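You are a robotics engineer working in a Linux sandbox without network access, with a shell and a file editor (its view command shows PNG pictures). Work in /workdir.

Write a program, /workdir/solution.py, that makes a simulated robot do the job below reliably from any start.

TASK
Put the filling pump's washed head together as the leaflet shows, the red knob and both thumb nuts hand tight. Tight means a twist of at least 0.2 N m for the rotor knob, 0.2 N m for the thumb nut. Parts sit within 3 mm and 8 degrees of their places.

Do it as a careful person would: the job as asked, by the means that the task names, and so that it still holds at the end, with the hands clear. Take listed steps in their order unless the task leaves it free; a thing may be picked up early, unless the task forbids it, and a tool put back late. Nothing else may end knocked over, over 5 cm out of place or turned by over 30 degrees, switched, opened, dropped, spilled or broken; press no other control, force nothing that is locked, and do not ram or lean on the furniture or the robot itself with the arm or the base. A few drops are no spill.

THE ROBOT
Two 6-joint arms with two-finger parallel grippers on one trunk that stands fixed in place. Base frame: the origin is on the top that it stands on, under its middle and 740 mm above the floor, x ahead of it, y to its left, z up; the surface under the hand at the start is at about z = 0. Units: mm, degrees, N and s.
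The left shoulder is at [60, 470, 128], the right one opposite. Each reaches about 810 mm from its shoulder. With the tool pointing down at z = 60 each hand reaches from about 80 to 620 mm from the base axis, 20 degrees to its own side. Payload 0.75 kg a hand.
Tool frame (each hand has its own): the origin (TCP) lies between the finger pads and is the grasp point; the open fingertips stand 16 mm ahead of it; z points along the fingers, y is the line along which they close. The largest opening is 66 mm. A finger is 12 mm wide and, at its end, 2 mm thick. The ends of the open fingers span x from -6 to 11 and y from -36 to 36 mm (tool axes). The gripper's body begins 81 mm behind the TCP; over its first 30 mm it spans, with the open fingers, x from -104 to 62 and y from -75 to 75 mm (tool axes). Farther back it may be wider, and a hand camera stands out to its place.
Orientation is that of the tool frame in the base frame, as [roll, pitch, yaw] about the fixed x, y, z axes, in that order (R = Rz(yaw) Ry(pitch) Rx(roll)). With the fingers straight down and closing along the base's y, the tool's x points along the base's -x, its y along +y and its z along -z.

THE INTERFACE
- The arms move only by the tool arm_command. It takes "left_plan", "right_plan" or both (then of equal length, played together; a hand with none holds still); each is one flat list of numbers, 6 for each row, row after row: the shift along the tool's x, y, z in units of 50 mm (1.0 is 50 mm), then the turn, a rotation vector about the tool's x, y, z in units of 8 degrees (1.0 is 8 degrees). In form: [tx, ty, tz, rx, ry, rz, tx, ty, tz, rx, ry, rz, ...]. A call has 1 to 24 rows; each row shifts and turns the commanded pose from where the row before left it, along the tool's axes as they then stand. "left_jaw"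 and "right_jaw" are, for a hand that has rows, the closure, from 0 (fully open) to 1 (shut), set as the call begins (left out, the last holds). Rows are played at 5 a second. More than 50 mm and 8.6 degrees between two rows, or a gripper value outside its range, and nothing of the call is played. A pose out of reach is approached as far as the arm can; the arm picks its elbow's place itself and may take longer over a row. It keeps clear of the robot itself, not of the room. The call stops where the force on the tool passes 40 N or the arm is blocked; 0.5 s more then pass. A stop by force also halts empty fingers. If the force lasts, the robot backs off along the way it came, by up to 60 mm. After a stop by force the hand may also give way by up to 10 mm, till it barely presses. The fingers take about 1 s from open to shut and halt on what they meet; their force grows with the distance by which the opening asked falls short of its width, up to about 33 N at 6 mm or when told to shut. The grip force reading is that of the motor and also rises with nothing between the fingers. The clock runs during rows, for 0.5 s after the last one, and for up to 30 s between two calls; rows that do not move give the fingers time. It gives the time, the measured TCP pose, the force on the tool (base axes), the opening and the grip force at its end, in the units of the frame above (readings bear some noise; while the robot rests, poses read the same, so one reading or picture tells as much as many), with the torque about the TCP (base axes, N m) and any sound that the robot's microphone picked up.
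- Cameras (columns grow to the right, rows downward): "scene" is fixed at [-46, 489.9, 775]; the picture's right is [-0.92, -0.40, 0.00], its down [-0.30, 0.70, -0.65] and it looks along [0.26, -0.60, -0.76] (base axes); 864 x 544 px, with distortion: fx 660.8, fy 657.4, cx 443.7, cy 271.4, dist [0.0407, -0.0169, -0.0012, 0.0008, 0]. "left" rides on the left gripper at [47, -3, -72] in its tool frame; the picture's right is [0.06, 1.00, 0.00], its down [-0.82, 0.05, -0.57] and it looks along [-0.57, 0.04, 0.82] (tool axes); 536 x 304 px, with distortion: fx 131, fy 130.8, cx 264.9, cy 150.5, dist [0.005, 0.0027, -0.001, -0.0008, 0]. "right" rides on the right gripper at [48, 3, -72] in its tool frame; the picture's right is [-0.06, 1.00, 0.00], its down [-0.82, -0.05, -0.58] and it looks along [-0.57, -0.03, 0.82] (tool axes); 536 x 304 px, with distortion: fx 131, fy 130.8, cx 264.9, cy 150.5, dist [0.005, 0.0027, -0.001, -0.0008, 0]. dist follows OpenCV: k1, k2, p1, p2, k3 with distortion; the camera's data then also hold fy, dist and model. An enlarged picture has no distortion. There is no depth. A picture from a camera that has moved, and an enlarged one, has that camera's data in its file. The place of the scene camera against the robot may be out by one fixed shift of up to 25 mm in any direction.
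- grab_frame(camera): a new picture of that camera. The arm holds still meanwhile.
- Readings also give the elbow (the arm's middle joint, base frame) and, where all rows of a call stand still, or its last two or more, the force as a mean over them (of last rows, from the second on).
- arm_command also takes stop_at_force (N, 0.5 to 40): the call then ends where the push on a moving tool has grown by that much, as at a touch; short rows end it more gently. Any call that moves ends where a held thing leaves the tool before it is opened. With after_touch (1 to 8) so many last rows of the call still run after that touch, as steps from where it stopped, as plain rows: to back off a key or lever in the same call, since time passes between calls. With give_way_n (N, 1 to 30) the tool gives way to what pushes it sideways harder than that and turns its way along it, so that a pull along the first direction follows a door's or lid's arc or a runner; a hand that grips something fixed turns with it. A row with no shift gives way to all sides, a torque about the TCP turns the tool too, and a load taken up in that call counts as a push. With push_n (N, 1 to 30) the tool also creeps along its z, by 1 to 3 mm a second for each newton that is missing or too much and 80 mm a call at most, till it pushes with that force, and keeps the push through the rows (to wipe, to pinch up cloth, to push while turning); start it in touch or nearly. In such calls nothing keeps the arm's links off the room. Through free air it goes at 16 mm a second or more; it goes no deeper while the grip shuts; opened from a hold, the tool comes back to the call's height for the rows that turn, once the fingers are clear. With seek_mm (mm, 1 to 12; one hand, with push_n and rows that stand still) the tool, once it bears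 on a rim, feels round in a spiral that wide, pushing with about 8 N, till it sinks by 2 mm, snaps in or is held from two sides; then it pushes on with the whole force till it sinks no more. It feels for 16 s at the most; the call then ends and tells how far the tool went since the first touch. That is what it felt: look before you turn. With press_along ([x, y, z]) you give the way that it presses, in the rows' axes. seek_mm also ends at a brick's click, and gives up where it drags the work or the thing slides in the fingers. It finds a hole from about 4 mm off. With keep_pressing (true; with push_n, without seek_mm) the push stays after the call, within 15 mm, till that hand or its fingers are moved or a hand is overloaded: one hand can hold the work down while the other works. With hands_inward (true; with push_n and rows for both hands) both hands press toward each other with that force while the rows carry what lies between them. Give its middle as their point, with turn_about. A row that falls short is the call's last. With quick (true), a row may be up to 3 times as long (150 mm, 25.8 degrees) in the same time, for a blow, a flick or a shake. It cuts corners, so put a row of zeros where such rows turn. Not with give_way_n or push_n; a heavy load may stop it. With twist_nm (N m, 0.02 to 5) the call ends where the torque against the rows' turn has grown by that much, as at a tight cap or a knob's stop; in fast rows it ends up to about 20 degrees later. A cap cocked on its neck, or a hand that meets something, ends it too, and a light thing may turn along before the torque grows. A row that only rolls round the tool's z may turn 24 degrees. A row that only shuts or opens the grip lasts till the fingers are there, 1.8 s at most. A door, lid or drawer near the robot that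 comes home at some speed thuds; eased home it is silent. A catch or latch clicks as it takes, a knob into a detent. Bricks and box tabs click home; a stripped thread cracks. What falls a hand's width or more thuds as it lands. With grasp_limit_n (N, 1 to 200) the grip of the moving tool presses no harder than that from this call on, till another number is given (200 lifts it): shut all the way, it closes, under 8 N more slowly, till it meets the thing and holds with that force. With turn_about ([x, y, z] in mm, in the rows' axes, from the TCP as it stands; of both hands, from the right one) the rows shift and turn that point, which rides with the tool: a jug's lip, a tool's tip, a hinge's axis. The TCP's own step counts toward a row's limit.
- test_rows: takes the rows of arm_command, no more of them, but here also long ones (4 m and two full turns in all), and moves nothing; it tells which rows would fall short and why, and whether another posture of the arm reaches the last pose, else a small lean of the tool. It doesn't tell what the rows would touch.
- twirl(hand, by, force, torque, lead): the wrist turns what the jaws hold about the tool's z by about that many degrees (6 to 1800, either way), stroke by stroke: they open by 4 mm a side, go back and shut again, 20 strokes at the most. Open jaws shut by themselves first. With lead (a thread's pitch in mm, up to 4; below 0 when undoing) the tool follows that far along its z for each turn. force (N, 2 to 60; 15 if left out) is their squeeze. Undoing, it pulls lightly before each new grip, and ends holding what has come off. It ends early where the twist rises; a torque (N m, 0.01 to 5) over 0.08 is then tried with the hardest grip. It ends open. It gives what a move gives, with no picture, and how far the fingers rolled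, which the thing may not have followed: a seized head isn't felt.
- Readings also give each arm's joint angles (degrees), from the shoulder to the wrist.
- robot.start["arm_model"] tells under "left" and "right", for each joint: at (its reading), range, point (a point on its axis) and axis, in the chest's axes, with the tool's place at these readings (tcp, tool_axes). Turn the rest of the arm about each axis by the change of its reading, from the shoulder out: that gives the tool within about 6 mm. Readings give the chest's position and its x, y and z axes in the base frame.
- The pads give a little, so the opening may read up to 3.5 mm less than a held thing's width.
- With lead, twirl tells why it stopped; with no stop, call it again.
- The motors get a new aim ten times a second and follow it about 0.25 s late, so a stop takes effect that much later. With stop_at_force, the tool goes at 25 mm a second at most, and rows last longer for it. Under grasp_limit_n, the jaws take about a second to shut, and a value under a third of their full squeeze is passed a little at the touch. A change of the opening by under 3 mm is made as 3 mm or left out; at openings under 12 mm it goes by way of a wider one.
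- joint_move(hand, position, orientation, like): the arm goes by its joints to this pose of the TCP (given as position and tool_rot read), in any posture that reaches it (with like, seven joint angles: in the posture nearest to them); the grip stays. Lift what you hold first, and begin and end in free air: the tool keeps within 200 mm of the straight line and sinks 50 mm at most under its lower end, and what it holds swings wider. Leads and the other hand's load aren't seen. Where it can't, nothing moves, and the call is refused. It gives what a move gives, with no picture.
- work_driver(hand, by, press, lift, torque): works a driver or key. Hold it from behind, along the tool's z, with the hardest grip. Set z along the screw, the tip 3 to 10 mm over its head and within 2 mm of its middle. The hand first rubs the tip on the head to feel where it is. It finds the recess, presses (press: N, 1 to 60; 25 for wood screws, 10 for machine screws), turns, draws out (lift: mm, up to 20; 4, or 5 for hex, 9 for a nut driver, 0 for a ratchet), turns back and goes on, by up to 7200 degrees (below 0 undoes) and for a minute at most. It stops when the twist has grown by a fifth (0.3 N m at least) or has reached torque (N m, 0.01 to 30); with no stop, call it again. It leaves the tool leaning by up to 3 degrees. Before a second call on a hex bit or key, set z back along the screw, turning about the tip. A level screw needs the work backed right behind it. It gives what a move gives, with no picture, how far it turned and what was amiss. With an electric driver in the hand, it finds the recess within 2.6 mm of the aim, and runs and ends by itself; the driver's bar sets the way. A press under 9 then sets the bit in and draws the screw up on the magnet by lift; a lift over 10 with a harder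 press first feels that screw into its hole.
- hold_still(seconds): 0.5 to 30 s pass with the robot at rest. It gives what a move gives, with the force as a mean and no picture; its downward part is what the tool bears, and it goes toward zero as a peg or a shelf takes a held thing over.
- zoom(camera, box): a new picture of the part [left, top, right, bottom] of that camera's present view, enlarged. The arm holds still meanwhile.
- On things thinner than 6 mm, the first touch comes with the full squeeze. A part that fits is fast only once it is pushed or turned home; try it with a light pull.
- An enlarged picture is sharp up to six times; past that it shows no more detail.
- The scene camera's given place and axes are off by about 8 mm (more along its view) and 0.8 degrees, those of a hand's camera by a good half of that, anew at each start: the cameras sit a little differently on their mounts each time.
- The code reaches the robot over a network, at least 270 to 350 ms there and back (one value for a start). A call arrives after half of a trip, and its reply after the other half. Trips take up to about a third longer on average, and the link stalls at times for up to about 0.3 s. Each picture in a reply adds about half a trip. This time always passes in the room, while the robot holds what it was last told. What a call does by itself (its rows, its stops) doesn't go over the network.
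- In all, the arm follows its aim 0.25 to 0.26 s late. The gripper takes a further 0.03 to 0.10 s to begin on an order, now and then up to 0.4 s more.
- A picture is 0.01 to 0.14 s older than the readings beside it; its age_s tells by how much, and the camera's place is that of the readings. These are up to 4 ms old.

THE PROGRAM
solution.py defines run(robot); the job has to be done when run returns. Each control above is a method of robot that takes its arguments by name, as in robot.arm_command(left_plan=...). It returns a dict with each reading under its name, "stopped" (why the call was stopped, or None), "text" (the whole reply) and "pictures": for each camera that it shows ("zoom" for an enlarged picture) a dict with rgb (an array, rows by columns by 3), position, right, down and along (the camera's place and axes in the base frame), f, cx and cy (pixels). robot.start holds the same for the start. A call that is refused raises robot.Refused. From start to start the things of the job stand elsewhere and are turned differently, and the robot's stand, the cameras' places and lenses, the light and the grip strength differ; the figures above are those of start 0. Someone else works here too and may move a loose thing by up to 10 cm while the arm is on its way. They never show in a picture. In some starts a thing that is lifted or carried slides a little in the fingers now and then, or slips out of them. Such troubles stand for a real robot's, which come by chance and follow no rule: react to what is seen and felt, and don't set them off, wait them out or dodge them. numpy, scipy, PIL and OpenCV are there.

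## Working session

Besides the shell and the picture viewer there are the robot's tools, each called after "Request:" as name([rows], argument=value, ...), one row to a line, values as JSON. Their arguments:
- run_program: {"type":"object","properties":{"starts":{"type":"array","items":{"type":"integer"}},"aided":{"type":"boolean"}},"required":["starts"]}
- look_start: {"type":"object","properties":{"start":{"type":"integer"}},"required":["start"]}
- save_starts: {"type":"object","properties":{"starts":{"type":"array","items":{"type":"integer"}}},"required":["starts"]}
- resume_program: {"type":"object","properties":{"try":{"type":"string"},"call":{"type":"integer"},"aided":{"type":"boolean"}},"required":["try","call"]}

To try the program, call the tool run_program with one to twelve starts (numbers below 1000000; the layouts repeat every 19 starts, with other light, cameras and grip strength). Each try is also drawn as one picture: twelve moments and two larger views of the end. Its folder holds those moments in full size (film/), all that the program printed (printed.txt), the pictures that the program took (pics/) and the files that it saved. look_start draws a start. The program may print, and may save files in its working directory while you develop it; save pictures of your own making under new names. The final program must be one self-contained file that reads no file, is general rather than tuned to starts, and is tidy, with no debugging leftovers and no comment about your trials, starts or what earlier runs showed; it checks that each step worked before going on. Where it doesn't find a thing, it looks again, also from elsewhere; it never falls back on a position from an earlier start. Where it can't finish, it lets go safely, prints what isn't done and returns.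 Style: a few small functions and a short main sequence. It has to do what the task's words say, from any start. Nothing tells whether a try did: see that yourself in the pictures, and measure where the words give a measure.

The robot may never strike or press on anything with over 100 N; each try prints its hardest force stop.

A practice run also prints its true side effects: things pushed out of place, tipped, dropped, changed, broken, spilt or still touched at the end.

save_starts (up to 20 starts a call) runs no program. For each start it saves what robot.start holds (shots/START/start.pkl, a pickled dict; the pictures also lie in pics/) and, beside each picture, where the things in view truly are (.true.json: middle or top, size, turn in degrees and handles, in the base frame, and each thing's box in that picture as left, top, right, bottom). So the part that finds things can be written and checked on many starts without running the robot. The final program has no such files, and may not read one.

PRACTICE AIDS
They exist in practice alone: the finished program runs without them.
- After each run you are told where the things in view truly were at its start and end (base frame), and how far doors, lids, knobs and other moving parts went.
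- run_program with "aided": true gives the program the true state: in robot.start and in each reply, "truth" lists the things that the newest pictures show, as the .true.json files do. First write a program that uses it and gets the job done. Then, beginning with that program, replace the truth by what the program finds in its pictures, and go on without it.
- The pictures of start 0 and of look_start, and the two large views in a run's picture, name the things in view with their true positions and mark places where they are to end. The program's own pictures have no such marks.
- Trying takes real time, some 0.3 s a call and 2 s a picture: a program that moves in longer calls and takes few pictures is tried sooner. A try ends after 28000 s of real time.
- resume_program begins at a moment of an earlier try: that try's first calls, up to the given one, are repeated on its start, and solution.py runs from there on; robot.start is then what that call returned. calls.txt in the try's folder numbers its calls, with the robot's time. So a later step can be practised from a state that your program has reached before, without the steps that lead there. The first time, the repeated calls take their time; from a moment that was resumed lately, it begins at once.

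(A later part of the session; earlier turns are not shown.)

Request:
run_program(starts=[2,18], aided=true)

```text
start 2: the program ran to its end; ended at 117 s after 112 calls; force stops 0; side effects: none; picture: runs/004_start2/film.png
truly, at the start (base frame, mm): filling pump middle [221.0, -60.0, 62.0], turned -86.0 degrees; pump rotor middle [323.0, 237.0, 26.0], turned -58.0 degrees; pump roller middle [141.0, 207.0, 16.0], turned 170.0 degrees; pump roller middle [126.0, 98.0, 16.0], turned 170.0 degrees; pump roller middle [108.0, 268.0, 8.0], turned 52.0 degrees; pump roller middle [179.0, 259.0, 16.0], turned -124.0 degrees; rotor disc middle [237.0, 110.0, 11.0], turned -96.0 degrees; tube track middle [304.0, -265.0, 29.0], turned -90.0 degrees; pump cover middle [141.0, -323.0, 19.0], turned 138.0 degrees; rotor knob middle [231.0, 290.0, 12.0], turned -175.0 degrees; thumb nut middle [186.0, 186.0, 13.0], turned -70.0 degrees; thumb nut middle [170.0, 118.0, 13.0], turned 141.0 degrees; teal t-shirt middle [493.0, 377.0, 44.0], its own corners (two of the hem, then the upper outer ends) [[587.0, 386.0, 4.0], [483.0, 358.0, 2.0], [574.0, 506.0, 12.0], [562.0, 318.0, 1.0]], the middle of its top edge [383.0, 410.0, 5.0], 12% lying open; green t-shirt middle [481.0, -494.0, 46.0], its own corners (two of the hem, then the upper outer ends) [[383.0, -451.0, 2.0], [415.0, -470.0, 1.0], [385.0, -534.0, 30.0], [385.0, -519.0, 4.0]], the middle of its top edge [540.0, -515.0, 79.0], 12% lying open; rotor parts board middle [225.0, 165.0, 8.0], turned -90.0 degrees; track parts board middle [235.0, -265.0, 3.0], turned -90.0 degrees
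truly, at the end (base frame, mm): filling pump middle [221.0, -60.0, 62.0], turned -86.0 degrees; pump rotor middle [323.0, 237.0, 26.0], turned -58.0 degrees; pump roller middle [141.0, 207.0, 16.0], turned 170.0 degrees; pump roller middle [126.0, 98.0, 16.0], turned 170.0 degrees; pump roller middle [108.0, 268.0, 8.0], turned 52.0 degrees; pump roller middle [179.0, 259.0, 16.0], turned -124.0 degrees; rotor disc middle [237.0, 110.0, 11.0], turned -96.0 degrees; tube track middle [304.0, -265.0, 29.0], turned -90.0 degrees; pump cover middle [141.0, -323.0, 19.0], turned 138.0 degrees; rotor knob middle [231.0, 290.0, 12.0], turned -175.0 degrees; thumb nut middle [186.0, 186.0, 13.0], turned -70.0 degrees; thumb nut middle [170.0, 118.0, 13.0], turned 141.0 degrees; track parts board middle [235.0, -265.0, 3.0], turned -90.0 degrees; rotor parts board middle [225.0, 165.0, 8.0], turned -90.0 degrees; filling pump leaflet middle [498.0, 14.0, 133.0], turned -91.0 degrees; teal t-shirt middle [493.0, 377.0, 44.0], its own corners (two of the hem, then the upper outer ends) [[587.0, 386.0, 4.0], [483.0, 358.0, 2.0], [574.0, 506.0, 12.0], [562.0, 318.0, 1.0]], the middle of its top edge [383.0, 410.0, 5.0], 12% lying open
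right t 100.9 cmd [236. -56. 165.] err [ 1.2 -3.2 -4.9] [-0.8 -0.3 -0. ] F [-5.5, -12.0, -4.6] gap 65.9 [67.0, 18.5, 0.0, 78.0, -0.7, 84.2, -68.1]
right t 101.9 cmd [236. -57. 165.] err [ 1.3 -1.3 -5. ] [-0.8 -0.3 -0. ] F [-0.9, -2.5, -1.2] gap 65.9 [67.0, 18.7, 0.0, 77.7, -0.7, 84.3, -68.0]
right t 102.9 cmd [236. -58. 165.] err [ 1.3 -0.3 -5. ] [-0.8 -0.3 -0. ] F [1.4, -0.2, 1.3] gap 65.9 [67.0, 18.7, 0.0, 77.7, -0.7, 84.3, -68.0]
right t 103.9 cmd [236. -59. 165.] err [ 1.2  0.4 -5.5] [-0.9 -0.2 -0. ] F [4.8, 7.8, 2.9] gap 65.9 [67.0, 18.7, 0.0, 77.8, -0.7, 84.2, -68.0]
right t 104.9 cmd [236. -60. 165.] err [ 1.1  1.4 -5.8] [-1.  -0.3  0.1] F [4.4, 7.4, 3.1] gap 65.9 [67.0, 18.7, 0.0, 77.9, -0.7, 84.2, -68.0]
right t 106.0 cmd [236. -57. 165.] err [ 1.1 -1.6 -5.8] [-1.  -0.3  0.1] F [-3.6, -8.3, -2.8] gap 65.9 [67.0, 18.7, 0.0, 77.9, -0.7, 84.2, -68.0]
right t 107.0 cmd [236. -60. 165.] err [ 0.9  0.7 -7.3] [-1.1 -0.2  0.1] F [3.2, 8.9, 3.9] gap 65.9 [67.0, 18.7, 0.0, 78.2, -0.7, 84.0, -68.0]
right t 108.0 cmd [236. -60. 166.] err [ 0.8  0.6 -8.4] [-1.1 -0.2  0.1] F [1.5, 2.4, -0.5] gap 65.9 [67.0, 18.7, 0.0, 78.2, -0.7, 84.0, -68.0]
right t 109.0 cmd [236. -60. 167.] err [ 0.7  0.3 -9.3] [-1.2 -0.2  0.1] F [0.1, 0.1, -1.9] gap 65.9 [67.0, 18.7, 0.0, 78.2, -0.7, 84.1, -68.0]
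right t 110.0 cmd [236. -60. 168.] err [  0.5  -0.3 -10.2] [-1.3 -0.1  0.1] F [0.7, -0.1, -3.0] gap 65.9 [67.0, 18.6, 0.0, 78.2, -0.7, 84.3, -68.0]
right t 111.0 cmd [236. -60. 169.] err [  0.3  -0.9 -11. ] [-1.5 -0.1  0.1] F [-2.0, -3.6, -4.4] gap 65.9 [67.0, 18.6, 0.0, 78.2, -0.7, 84.6, -68.0]
right t 112.1 cmd [236. -60. 168.] err [ 0.3 -0.9 -9.8] [-1.5 -0.1  0.1] F [0.9, -0.5, -2.4] gap 65.9 [67.0, 18.6, 0.0, 78.2, -0.7, 84.6, -68.0]
right t 113.1 cmd [236. -60. 167.] err [ 0.3 -0.8 -8.6] [-1.5 -0.1  0.1] F [0.5, 2.1, -0.3] gap 65.9 [67.0, 18.6, 0.0, 78.1, -0.7, 84.6, -68.0]
right t 114.1 cmd [236. -60. 166.] err [ 0.4 -0.8 -7.5] [-1.5 -0.1  0.1] F [0.9, 1.9, -1.2] gap 65.9 [67.0, 18.6, 0.0, 78.1, -0.7, 84.6, -68.0]
right t 115.1 cmd [236. -60. 165.] err [ 0.7 -0.3 -6.6] [-1.2 -0.2  0.1] F [1.3, 4.1, 2.1] gap 65.9 [67.0, 18.6, 0.0, 78.1, -0.7, 84.3, -68.0]
right t 116.2 cmd [236. -60. 168.] err [ 0.6 -0.7 -9.6] [-1.3 -0.1  0.1] F [0.4, 1.3, -2.5] gap 65.9 [67.0, 18.6, 0.0, 78.1, -0.7, 84.4, -68.0]
right t 117.2 cmd [236. -60. 165.] err [ 0.6 -0.5 -6.4] [-1.2 -0.2  0.1] F [0.6, 1.0, 1.1] gap 65.9 [67.0, 18.6, 0.0, 78.1, -0.7, 84.4, -68.0]
end 1798070723.090446 148.2384021282196

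start 18: the program ran to its end; ended at 120 s after 112 calls; force stops 0; side effects: none; picture: runs/004_start18/film.png
truly, at the start (base frame, mm): filling pump middle [183.0, 2.0, 62.0], turned -173.0 degrees; pump rotor middle [280.0, 260.0, 26.0], turned -78.0 degrees; pump roller middle [165.0, 282.0, 16.0], turned -90.0 degrees; pump roller middle [142.0, 139.0, 16.0], turned -97.0 degrees; pump roller middle [174.0, 204.0, 16.0], turned 166.0 degrees; pump roller middle [126.0, 221.0, 16.0], turned -44.0 degrees; rotor disc middle [296.0, 170.0, 11.0], turned 79.0 degrees; tube track middle [304.0, -204.0, 29.0], turned -90.0 degrees; pump cover middle [163.0, -288.0, 19.0], turned 146.0 degrees; rotor knob middle [125.0, 332.0, 12.0], turned -161.0 degrees; thumb nut middle [217.0, 215.0, 13.0], turned -90.0 degrees; thumb nut middle [184.0, 151.0, 13.0], turned -122.0 degrees; teal t-shirt middle [493.0, 427.0, 44.0], its own corners (two of the hem, then the upper outer ends) [[587.0, 436.0, 4.0], [483.0, 408.0, 2.0], [574.0, 556.0, 12.0], [562.0, 368.0, 1.0]], the middle of its top edge [383.0, 460.0, 5.0], 12% lying open; green t-shirt middle [481.0, -444.0, 46.0], its own corners (two of the hem, then the upper outer ends) [[383.0, -401.0, 2.0], [415.0, -420.0, 1.0], [385.0, -484.0, 30.0], [385.0, -469.0, 4.0]], the middle of its top edge [540.0, -465.0, 79.0], 12% lying open; rotor parts board middle [225.0, 215.0, 8.0], turned -90.0 degrees; filling pump leaflet middle [501.0, 48.0, 133.0], turned -86.0 degrees
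truly, at the end (base frame, mm): filling pump middle [183.0, 2.0, 62.0], turned -173.0 degrees; pump rotor middle [280.0, 260.0, 26.0], turned -78.0 degrees; pump roller middle [165.0, 282.0, 16.0], turned -90.0 degrees; pump roller middle [142.0, 139.0, 16.0], turned -97.0 degrees; pump roller middle [174.0, 204.0, 16.0], turned 166.0 degrees; pump roller middle [126.0, 221.0, 16.0], turned -44.0 degrees; rotor disc middle [296.0, 170.0, 11.0], turned 79.0 degrees; tube track middle [304.0, -204.0, 29.0], turned -90.0 degrees; pump cover middle [163.0, -288.0, 19.0], turned 146.0 degrees; rotor knob middle [125.0, 332.0, 12.0], turned -161.0 degrees; thumb nut middle [217.0, 215.0, 13.0], turned -90.0 degrees; thumb nut middle [184.0, 151.0, 13.0], turned -122.0 degrees; track parts board middle [235.0, -204.0, 3.0], turned -90.0 degrees; rotor parts board middle [225.0, 215.0, 8.0], turned -90.0 degrees; teal t-shirt middle [493.0, 427.0, 44.0], its own corners (two of the hem, then the upper outer ends) [[587.0, 436.0, 4.0], [483.0, 408.0, 2.0], [574.0, 556.0, 12.0], [562.0, 368.0, 1.0]], the middle of its top edge [383.0, 460.0, 5.0], 12% lying open; filling pump leaflet middle [501.0, 48.0, 133.0], turned -86.0 degrees
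md [198.   6. 165.] err [ 3.5 -4.1 -5.7] [-1.1 -0.4 -0.1] F [-3.6, -15.3, -5.2] gap 66.0 [73.6, 28.6, 0.0, 62.1, -0.7, 90.2, -61.3]
right t 104.2 cmd [198.   5. 165.] err [ 3.5 -2.8 -5.4] [-1.1 -0.4 -0.1] F [-0.3, -3.7, -1.4] gap 66.0 [73.6, 28.7, 0.0, 62.0, -0.7, 90.3, -61.3]
right t 105.2 cmd [198.   4. 165.] err [ 3.7 -1.5 -5.7] [-0.9 -0.4 -0.1] F [1.9, 7.8, 4.7] gap 66.0 [73.6, 28.7, 0.0, 62.0, -0.7, 90.2, -61.3]
right t 106.2 cmd [198.   3. 165.] err [ 3.5 -1.  -6.8] [-1.1 -0.3 -0.1] F [2.6, 9.0, 3.3] gap 66.0 [73.6, 28.7, 0.0, 62.2, -0.7, 90.1, -61.3]
right t 107.2 cmd [198.   2. 165.] err [ 3.1 -0.6 -8.3] [-1.3 -0.3 -0.1] F [3.3, 12.1, 3.8] gap 66.0 [73.6, 28.7, 0.0, 62.5, -0.7, 90.0, -61.3]
right t 108.3 cmd [198.   5. 165.] err [ 3.  -3.8 -8.6] [-1.3 -0.2 -0.1] F [-3.2, -11.8, -5.0] gap 66.0 [73.6, 28.7, 0.0, 62.6, -0.7, 90.0, -61.3]
right t 109.3 cmd [198.   2. 165.] err [ 3.1 -0.4 -8.6] [-1.3 -0.3 -0.1] F [4.1, 10.0, 4.6] gap 66.0 [73.6, 28.7, 0.0, 62.6, -0.7, 89.9, -61.3]
right t 110.3 cmd [198.   2. 166.] err [ 3.1 -0.5 -9.7] [-1.3 -0.3 -0.1] F [3.5, 10.9, 3.0] gap 66.0 [73.6, 28.7, 0.0, 62.7, -0.7, 89.9, -61.3]
right t 111.3 cmd [198.   2. 167.] err [  2.9  -1.6 -10.9] [-1.5 -0.2 -0.1] F [-0.7, -2.6, -3.9] gap 66.0 [73.6, 28.6, 0.0, 62.7, -0.7, 90.1, -61.3]
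right t 112.4 cmd [198.   2. 168.] err [  2.5  -2.3 -11.6] [-1.7 -0.1 -0.1] F [-2.8, -7.2, -5.0] gap 66.0 [73.6, 28.6, 0.0, 62.7, -0.7, 90.3, -61.3]
right t 113.4 cmd [198.   2. 169.] err [  2.5  -2.2 -12.3] [-1.7 -0.1 -0.1] F [-1.2, -0.3, -2.9] gap 66.0 [73.6, 28.6, 0.0, 62.6, -0.6, 90.4, -61.3]
right t 114.4 cmd [198.   2. 168.] err [  2.5  -2.1 -11.1] [-1.7 -0.1 -0.1] F [-0.2, -0.2, -1.4] gap 66.0 [73.6, 28.6, 0.0, 62.6, -0.6, 90.4, -61.3]
right t 115.5 cmd [198.   2. 167.] err [ 2.7 -2.1 -9.8] [-1.6 -0.1 -0.1] F [2.8, 4.8, 1.0] gap 66.0 [73.6, 28.6, 0.0, 62.6, -0.6, 90.3, -61.3]
right t 116.5 cmd [198.   2. 166.] err [ 2.8 -1.7 -8.7] [-1.5 -0.2 -0.1] F [0.8, 4.7, 1.2] gap 66.0 [73.6, 28.6, 0.0, 62.6, -0.6, 90.2, -61.3]
right t 117.7 cmd [198.   2. 165.] err [ 2.7 -1.2 -8.8] [-1.3 -0.2 -0.1] F [3.1, 9.8, 3.4] gap 66.0 [73.6, 28.6, 0.0, 62.8, -0.6, 89.9, -61.3]
right t 118.7 cmd [198.   2. 168.] err [  2.4  -2.2 -11.7] [-1.7 -0.1 -0.1] F [-1.8, -5.4, -4.1] gap 66.0 [73.6, 28.6, 0.0, 62.8, -0.6, 90.2, -61.3]
right t 119.8 cmd [198.   2. 165.] err [ 2.6 -1.4 -8.6] [-1.5 -0.2 -0.1] F [2.0, 7.7, 2.5] gap 66.0 [73.6, 28.6, 0.0, 62.7, -0.6, 90.0, -61.3]
end 1798070724.262198 148.4300754070282
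```

```bash
cd /workdir/runs/004_start2; cut -c1-170 printed.txt | sed -n 1,62p; cat > /workdir/dev/mont.py <<'EOF'
import sys,cv2,numpy as np
def mont(ims,cols,out,scale=1):
    ims=[cv2.imread(i) if isinstance(i,str) else i for i in ims]
    h=max(i.shape[0] for i in ims);w=max(i.shape[1] for i in ims)
    ims=[np.pad(i,((0,h-i.shape[0]),(0,w-i.shape[1]),(0,0))) for i in ims]
    while len(ims)%cols: ims.append(ims[0]*0)
    m=np.vstack([np.hstack(ims[k:k+cols]) for k in range(0,len(ims),cols)])
    if scale!=1: m=cv2.resize(m,None,fx=scale,fy=scale,interpolation=cv2.INTER_AREA if scale<1 else cv2.INTER_CUBIC)
    cv2.imwrite(out,m)
if __name__=='__main__': mont(sys.argv[3:],int(sys.argv[1]),sys.argv[2])
EOF
python3 /workdir/dev/mont.py 3 /tmp/a.png left_open1.png left_open.png right_open.png left_half.png left_q.png left_shut.png rotor0_3.5.png disc0_4.png knob0_5.png nut0_5.png roller0_5.png roller2_5.png;  python3 /workdir/dev/mont.py 3 /tmp/b.png track_2.png cover_2.png pump0_1.5.png pump0_3.png pump45_1.5.png pump45_3.png pump90_1.5.png pump90_3.png pump135_3.png
```

```text
begin 1798070574.8520446
left t 8.0 cmd [373.4 358.7 271.4] err [-0.2 -0.1  0.2] [-0.   0.1  0. ] F [2.8, -0.7, 3.2] gap 33.0 [19.6, -4.1, 0.0, 86.5, 0.0, 98.5, 19.6]
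left t 10.5 cmd [373.4 358.7 271.4] err [-0.3 -0.3  0.1] [-0.   0.1  0. ] F [2.8, -2.0, 1.8] gap 16.0 [19.6, -4.1, 0.0, 86.5, 0.0, 98.5, 19.6]
left t 13.0 cmd [373.4 358.7 271.4] err [-0.4 -0.2  0.1] [-0.   0.1  0. ] F [-2.6, 1.1, -2.2] gap 0.0 [19.6, -4.1, 0.0, 86.5, 0.0, 98.5, 19.6]
left t 15.3 cmd [373.4 358.7 271.4] err [-0.4 -0.2  0.2] [-0.1  0.1 -0.1] F [-4.9, 2.5, -4.4] gap 65.9 [19.5, -4.1, 0.0, 86.5, 0.1, 98.5, 19.5]
left t 16.3 cmd [373.4 358.7 271.4] err [-0.4 -0.2  0.3] [-0.1  0.1 -0.1] F [-4.8, 1.7, -3.8] gap 65.9 [19.5, -4.1, 0.0, 86.5, 0.1, 98.6, 19.5]
left t 17.9 cmd [343.  237.  271.4] err [-2.8  2.6 -1.1] [ 0.4  0.2 -0.3] F [-6.8, 6.7, -6.0] gap 65.9 [39.5, 1.5, 0.0, 80.1, -0.1, 98.8, 39.1]
left t 19.7 cmd [343. 237.  80.] err [1.1 0.9 3.6] [-0.  -0.2 -0.2] F [1.0, -0.7, 4.2] gap 65.9 [39.3, 7.5, 0.0, 109.1, -0.1, 63.2, 39.2]
left t 21.4 cmd [343. 237. 130.] err [-1.4  3.1 -8.6] [ 1.   1.  -0.2] F [0.6, -0.7, -6.1] gap 65.9 [39.3, 5.1, 0.0, 104.5, -0.1, 71.8, 39.2]
left t 23.0 cmd [257. 110. 130.] err [ 0.3  3.  -3.5] [ 0.6 -0.4 -0.1] F [-4.9, 9.1, -2.8] gap 65.9 [61.4, 12.0, 0.0, 94.0, -0.6, 74.3, 61.3]
left t 24.2 cmd [257. 110.  50.] err [1.5 1.8 2. ] [ 0.2 -0.6 -0.1] F [0.3, -1.4, 3.7] gap 65.9 [61.3, 17.4, 0.0, 101.5, -0.7, 61.0, 61.5]
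left t 25.9 cmd [257. 110. 130.] err [  0.4   3.4 -13.6] [ 1.7  0.1 -0. ] F [0.8, -1.2, -4.9] gap 65.9 [61.4, 13.3, 0.0, 94.2, -0.7, 74.1, 61.5]
left t 27.7 cmd [251. 290. 130.] err [ 0.5 -1.3 -2. ] [ 0.6 -0.2  0.1] F [6.1, -5.7, 2.2] gap 65.9 [43.9, -14.2, 0.0, 124.8, -0.6, 69.7, 44.1]
left t 28.9 cmd [251. 290.  64.] err [2.1 1.  2. ] [ 0.1 -0.7  0. ] F [0.2, -1.0, 4.6] gap 65.9 [43.2, -8.7, 0.0, 132.8, -0.6, 55.5, 43.5]
left t 30.6 cmd [251. 290. 130.] err [-1.6  4.5 -7.4] [0.9 0.1 0.1] F [1.2, 0.2, -5.9] gap 65.9 [43.2, -14.5, 0.0, 126.3, -0.6, 69.0, 43.5]
left t 32.0 cmd [206. 186. 130.] err [ 0.8  5.4 -2.1] [ 0.5 -0.5  0. ] F [-3.5, 6.7, -3.1] gap 65.9 [62.6, -4.7, 0.0, 115.1, -0.7, 69.9, 62.8]
left t 33.3 cmd [206. 186.  55.] err [ 4.  -0.4  4. ] [ 0.1 -0.7  0. ] F [1.7, -1.6, 3.6] gap 65.9 [62.6, 2.3, 0.0, 121.5, -0.7, 56.0, 63.0]
left t 34.9 cmd [206. 186. 130.] err [ 0.5  2.7 -7.2] [ 1.4 -0.1  0.1] F [0.1, -0.5, -5.4] gap 65.9 [62.9, -3.4, 0.0, 114.6, -0.7, 70.0, 63.2]
left t 36.2 cmd [190. 118. 130.] err [ 1.8  4.  -2.4] [ 0.7 -0.6 -0.1] F [-1.9, 8.9, -3.7] gap 65.9 [69.6, 5.6, 0.0, 102.5, -0.7, 72.3, 69.8]
left t 37.4 cmd [190. 118.  55.] err [3.6 0.  3. ] [ 0.2 -0.7  0. ] F [1.2, -1.2, 4.7] gap 65.9 [69.6, 11.5, 0.0, 109.0, -0.8, 59.5, 69.9]
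left t 39.1 cmd [190. 118. 130.] err [  1.8   4.1 -12.6] [ 1.7 -0.2  0.1] F [0.0, -0.2, -5.0] gap 65.9 [69.7, 6.9, 0.0, 102.9, -0.8, 71.7, 69.9]
left t 40.5 cmd [161. 207. 130.] err [ 1.8 -1.4 -3.3] [ 0.9 -0.5  0. ] F [1.9, -8.1, 2.0] gap 65.9 [69.2, -10.0, 0.0, 121.1, -0.8, 69.7, 69.5]
left t 41.7 cmd [161. 207.  61.] err [2.8 0.7 2.2] [ 0.1 -0.7  0. ] F [0.2, -2.1, 4.3] gap 65.9 [68.9, -4.9, 0.0, 129.2, -0.8, 55.6, 69.4]
left t 43.4 cmd [161. 207. 130.] err [ 1.9  3.  -8.8] [ 1.3 -0.3  0.1] F [0.5, -0.5, -6.4] gap 65.9 [69.0, -10.2, 0.0, 122.3, -0.8, 69.0, 69.4]
left t 44.8 cmd [146.  98. 130.] err [ 1.6  6.  -5. ] [ 0.7 -0.7  0. ] F [-1.1, 9.0, -3.6] gap 65.9 [76.9, 6.6, 0.0, 101.8, -0.8, 72.2, 77.1]
left t 46.0 cmd [146.  98.  61.] err [2.7 1.3 1.3] [ 0.2 -0.7 -0.1] F [0.0, -1.8, 3.9] gap 65.9 [76.9, 11.9, 0.0, 107.5, -0.8, 60.7, 77.2]
left t 47.7 cmd [146.  98. 130.] err [  2.3   3.2 -11.4] [ 1.8 -0.4  0. ] F [-0.3, -2.0, -5.9] gap 65.9 [77.0, 8.2, 0.0, 101.0, -0.8, 72.5, 77.2]
left t 49.5 cmd [128. 268. 130.] err [ 2.3 -4.4 -1.7] [ 0.3 -0.8  0.1] F [1.9, -6.3, -0.1] gap 65.9 [71.9, -23.5, 0.0, 132.8, -0.8, 70.8, 72.2]
left t 50.7 cmd [128. 268.  54.] err [ 2.9 -0.6  0.2] [ 0.1 -0.8  0.1] F [0.1, -1.5, 4.5] gap 65.9 [71.4, -16.2, 0.0, 142.8, -0.9, 53.2, 72.0]
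left t 52.8 cmd [128. 268. 200.] err [ 1.4  3.1 -5.9] [ 1.1 -0.5  0. ] F [-0.9, -0.6, -4.8] gap 65.9 [71.5, -27.4, 0.0, 122.7, -0.8, 85.5, 71.6]
left t 54.6 cmd [250. 400. 220.] err [-3.4  0.2 -2.2] [ 0.3 -0.3  0. ] F [-4.6, 1.9, -5.2] gap 65.9 [20.9, -30.6, 0.0, 120.4, -0.4, 90.1, 20.9]
right t 55.7 cmd [ 300.6 -470.1  324.9] err [ 0.   0.1 -0.2] [-0.1  0.   0.1] F [-0.8, -0.7, 0.0] gap 65.9 [0.1, -19.1, 0.0, 90.9, -0.1, 108.9, 0.1]
right t 57.8 cmd [ 324.  -265.   324.9] err [ 0.5  0.1 -1.2] [-0.5  0.3 -0.1] F [-7.2, -6.3, -9.6] gap 65.9 [37.9, -1.5, 0.0, 73.2, -0.1, 108.8, 37.9]
right t 59.8 cmd [ 324. -265.  102.] err [1.1 0.5 5.3] [-0.1 -0.1  0.1] F [0.6, 1.0, 4.4] gap 65.9 [37.9, 0.2, 0.0, 113.5, -0.1, 66.3, 37.8]
right t 61.3 cmd [ 324. -265.  130.] err [-1.3 -1.4 -7.2] [-1.1  1.1  0.1] F [-0.7, 0.5, -6.4] gap 65.9 [37.9, -0.4, 0.0, 111.1, -0.1, 70.9, 37.8]
right t 63.1 cmd [ 161. -323.  130.] err [ 4.2  2.4 -0.1] [-0.1 -0.1  0.1] F [4.4, 4.6, 1.8] gap 65.9 [55.0, -31.2, 0.0, 137.8, -0.2, 73.4, 54.9]
right t 64.3 cmd [ 161. -323.   81.] err [3.3 1.6 2.2] [ 0.  -0.2  0.1] F [-0.5, 1.5, 4.1] gap 65.9 [55.1, -27.3, 0.0, 144.9, -0.2, 62.3, 55.0]
right t 66.4 cmd [ 161. -323.  190.] err [ 0.3 -1.7 -3.1] [-0.9  0.3  0. ] F [1.8, -0.1, -5.1] gap 65.9 [55.4, -34.0, 0.0, 128.5, -0.3, 86.5, 55.4]
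right t 67.4 cmd [ 161. -323.  190.] err [ 0.4 -1.6 -2.8] [-1.1 -0.   0. ] F [1.2, 0.5, -4.4] gap 65.9 [55.8, -34.0, 0.0, 128.5, -0.6, 86.5, 55.8]
right t 69.7 cmd [236. -60. 190.] err [ 0.2 -3.1 -4.5] [-1.  -0.3  0.1] F [-5.1, -11.3, -4.4] gap 65.9 [66.9, 17.4, 0.0, 74.8, -0.7, 88.7, 66.7]
right t 70.7 cmd [236. -60. 165.] err [1.8 1.1 0.4] [-0.5 -0.6  0.2] F [0.7, 1.1, 5.7] gap 65.9 [66.9, 18.2, 0.0, 77.4, -0.7, 84.6, 66.8]
right t 72.6 cmd [236. -60. 165.] err [ 1.9  1.  -0.4] [-0.5 -0.6  0.2] F [1.1, 1.5, 4.8] gap 65.9 [66.9, 18.2, 0.0, 77.6, -0.7, 84.5, 66.8]
right t 74.6 cmd [236. -60. 165.] err [ 1.4  0.5 -2.5] [-0.6 -0.4 -0.1] F [-0.5, -1.3, 0.8] gap 65.9 [66.9, 18.2, 0.0, 77.9, -0.6, 84.3, 22.0]
right t 75.6 cmd [236. -60. 165.] err [ 1.4  0.5 -2.5] [-0.6 -0.4  0. ] F [-1.4, -1.8, 0.0] gap 65.9 [66.9, 18.2, 0.0, 77.9, -0.6, 84.3, 22.0]
right t 77.6 cmd [236. -60. 165.] err [ 1.4  0.4 -2.7] [-0.6 -0.4  0. ] F [-0.5, -0.1, 1.2] gap 65.9 [66.9, 18.2, 0.0, 77.9, -0.6, 84.3, 21.9]
right t 79.6 cmd [236. -60. 165.] err [ 1.2  0.  -3.5] [-0.8 -0.3 -0.3] F [-0.3, -0.9, 0.3] gap 65.9 [66.9, 18.3, 0.0, 78.1, -0.6, 84.3, -22.9]
right t 80.6 cmd [236. -60. 165.] err [ 1.2  0.  -3.6] [-0.8 -0.3 -0.2] F [-0.5, -1.5, 1.3] gap 65.9 [66.9, 18.3, 0.0, 78.1, -0.6, 84.3, -22.9]
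right t 82.6 cmd [236. -60. 165.] err [ 1.2 -0.1 -3.8] [-0.8 -0.3 -0.3] F [-1.1, -0.7, 0.0] gap 65.9 [66.9, 18.3, 0.0, 78.1, -0.6, 84.3, -22.9]
right t 84.6 cmd [236. -60. 165.] err [ 1.4  0.1 -4.2] [-0.7 -0.3 -0. ] F [-0.7, -1.5, -0.2] gap 65.9 [66.9, 18.3, 0.0, 78.2, -0.6, 84.1, -68.1]
right t 85.6 cmd [236. -60. 165.] err [ 1.4  0.1 -4.3] [-0.7 -0.3 -0. ] F [-0.4, -1.1, 0.4] gap 65.9 [66.9, 18.3, 0.0, 78.2, -0.6, 84.1, -68.1]
small steps
right t 87.6 cmd [237. -60. 165.] err [ 0.4  0.  -4.4] [-0.8 -0.2 -0. ] F [-1.3, -1.7, -1.9] gap 65.9 [66.9, 18.3, 0.0, 78.2, -0.6, 84.2, -68.1]
right t 88.6 cmd [238. -60. 165.] err [ 0.7 -0.9 -4.5] [-0.9 -0.2 -0. ] F [-3.8, -8.2, -3.8] gap 65.9 [66.7, 18.3, 0.0, 78.1, -0.6, 84.3, -68.3]
right t 89.6 cmd [239. -60. 165.] err [ 0.  -1.  -4.5] [-0.9 -0.2 -0. ] F [-0.4, 0.1, 0.3] gap 65.9 [66.6, 18.3, 0.0, 78.1, -0.6, 84.3, -68.3]
right t 90.6 cmd [240. -60. 165.] err [-1.  -0.9 -4.5] [-0.8 -0.3 -0. ] F [-2.6, -5.3, -2.0] gap 65.9 [66.6, 18.3, 0.0, 78.1, -0.6, 84.3, -68.3]
right t 91.7 cmd [239. -60. 165.] err [ 0.1 -0.9 -4.5] [-0.8 -0.3 -0. ] F [-1.3, -5.7, -0.8] gap 65.9 [66.6, 18.3, 0.0, 78.1, -0.6, 84.3, -68.3]
right t 92.7 cmd [238. -60. 165.] err [ 1.2 -0.8 -4.5] [-0.8 -0.3 -0. ] F [-1.6, -5.0, -1.2] gap 65.9 [66.6, 18.3, 0.0, 78.1, -0.6, 84.3, -68.3]
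right t 93.7 cmd [237. -60. 165.] err [ 2.2 -0.8 -4.5] [-0.8 -0.3 -0. ] F [0.3, 0.9, 2.0] gap 65.9 [66.6, 18.3, 0.0, 78.1, -0.6, 84.2, -68.3]
right t 94.7 cmd [236. -60. 165.] err [ 2.5 -0.3 -4.4] [-0.8 -0.4 -0. ] F [2.0, 4.8, 2.2] gap 65.9 [66.7, 18.3, 0.0, 78.1, -0.6, 84.1, -68.3]
right t 95.7 cmd [239. -60. 165.] err [-0.5 -0.2 -4.5] [-0.8 -0.4 -0. ] F [-1.3, -2.6, -0.5] gap 65.9 [66.7, 18.4, 0.0, 78.1, -0.6, 84.1, -68.3]
right t 96.7 cmd [236. -60. 165.] err [ 2.5 -0.3 -4.5] [-0.8 -0.4 -0. ] F [1.3, 3.6, 1.1] gap 65.9 [66.7, 18.3, 0.0, 78.2, -0.6, 84.1, -68.3]
right t 97.7 cmd [236. -59. 165.] err [ 1.9 -1.1 -4.8] [-0.8 -0.3 -0. ] F [0.7, 0.7, 0.9] gap 65.9 [66.8, 18.3, 0.0, 78.2, -0.6, 84.1, -68.2]
```

View /tmp/a.png

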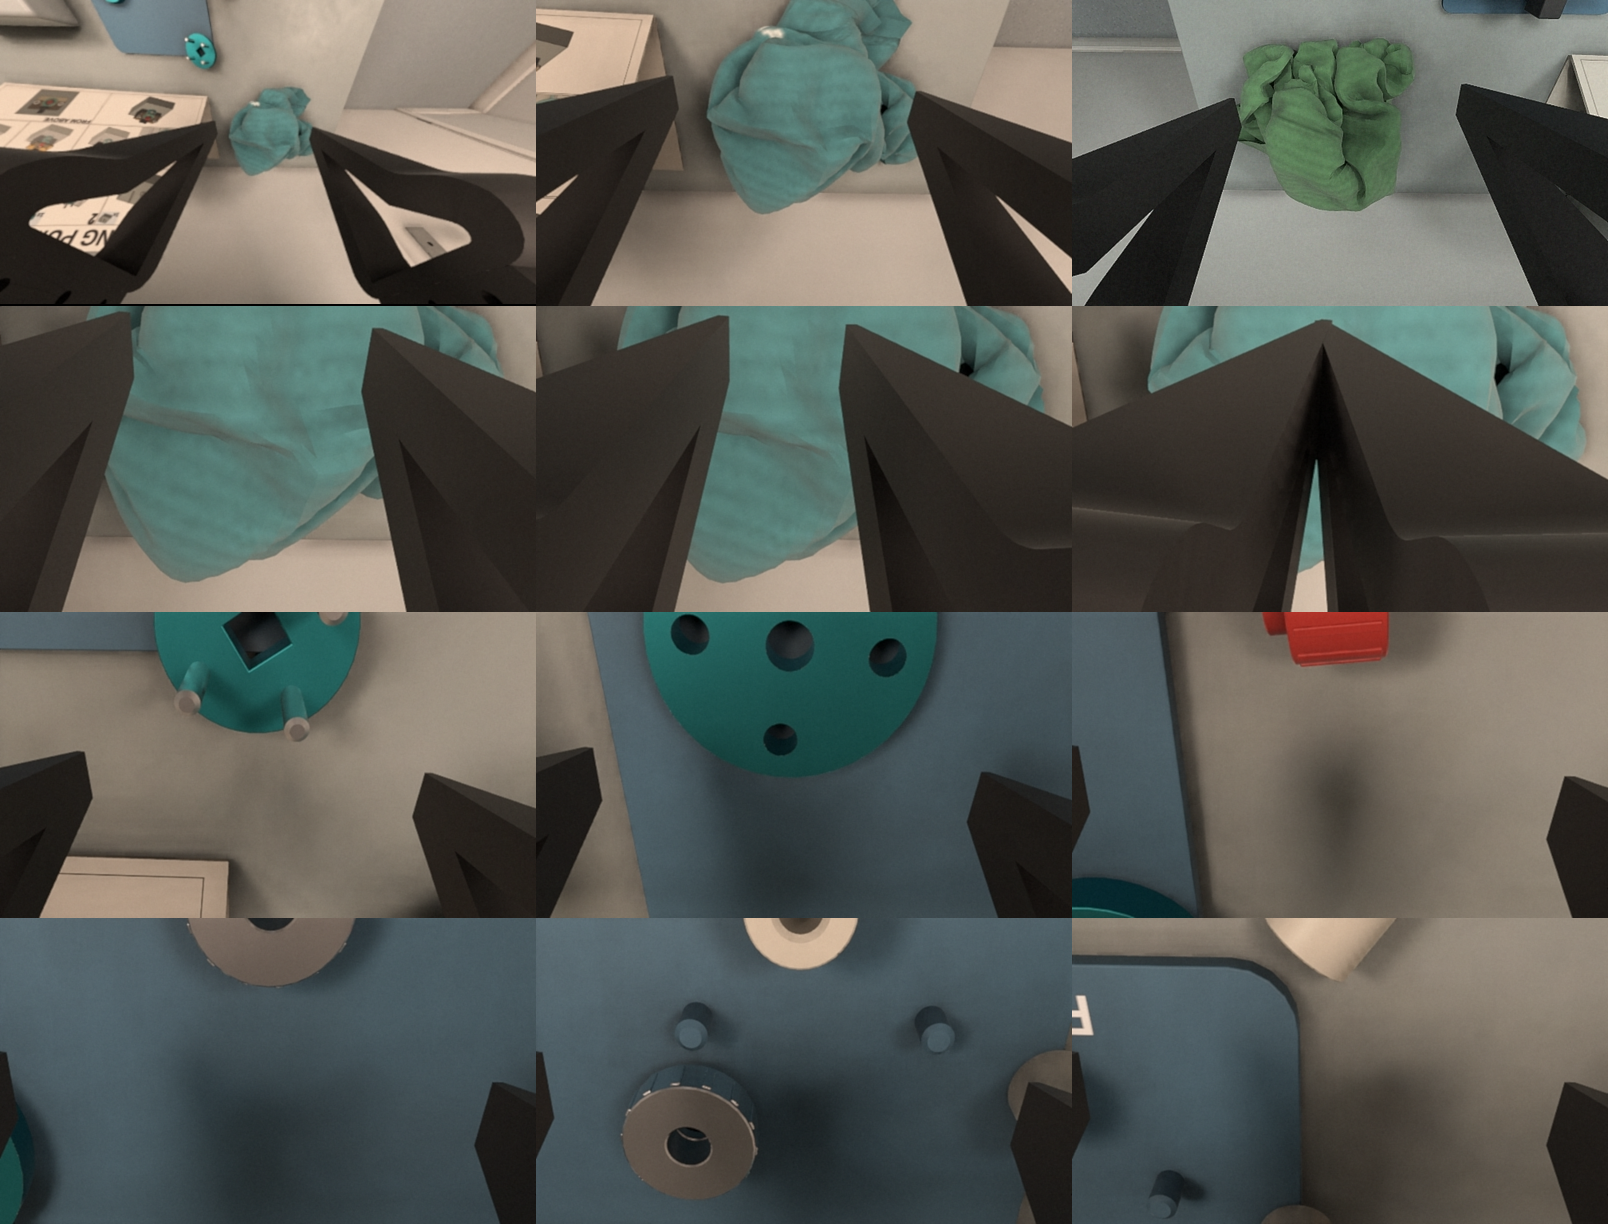

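View /tmp/b.png

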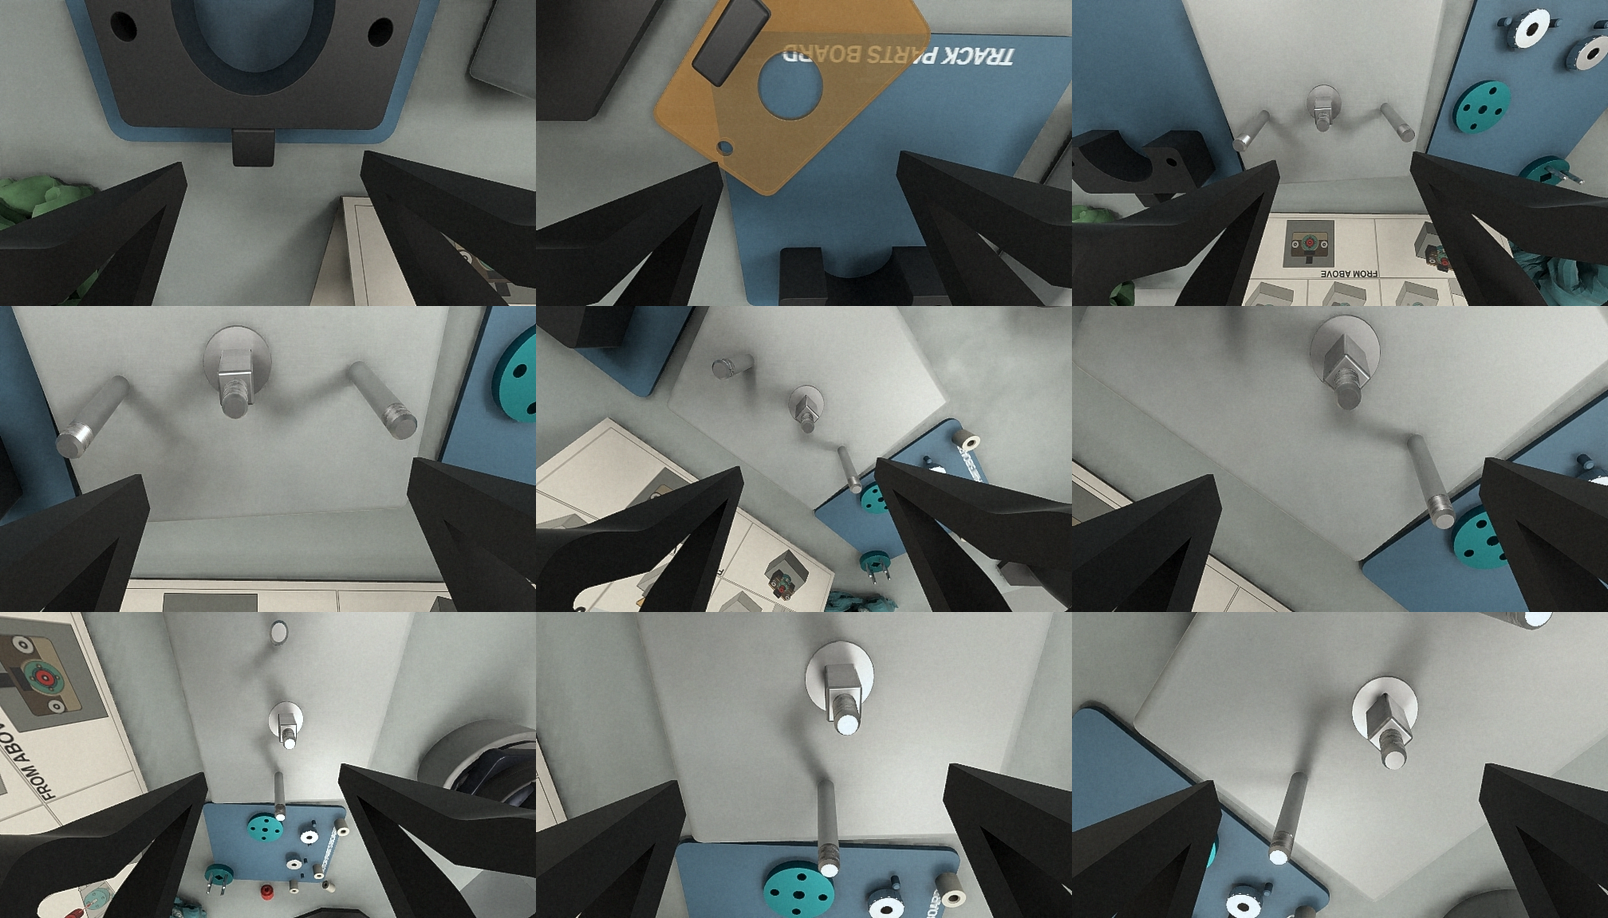

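```bash
cd /workdir/runs/004_start2; python3 - <<'EOF'
import cv2,sys
sys.path.insert(0,'/workdir/dev')
from mont import mont
def crop(f,w=260,h=200,s=2):
    i=cv2.imread(f);return cv2.resize(i[272-h//2:272+h//2,432-w//2:432+w//2],None,fx=s,fy=s,interpolation=cv2.INTER_CUBIC)
ims=[crop(f'{d}/s_{n}.png') for d in ('.','../004_start18') for n in ('knob','nut','roller')]+[crop('s_rotor.png',346,266,1.5),crop('../004_start18/s_rotor.png',346,266,1.5),crop('../004_start18/s_disc.png',346,266,1.5)]
mont(ims,3,'/tmp/a.png')
mont([f'{d}/s_{n}.png' for d in ('.','../004_start18') for n in ('track','cover')],2,'/tmp/b.png')
EOF
```

```text
(no output)
```

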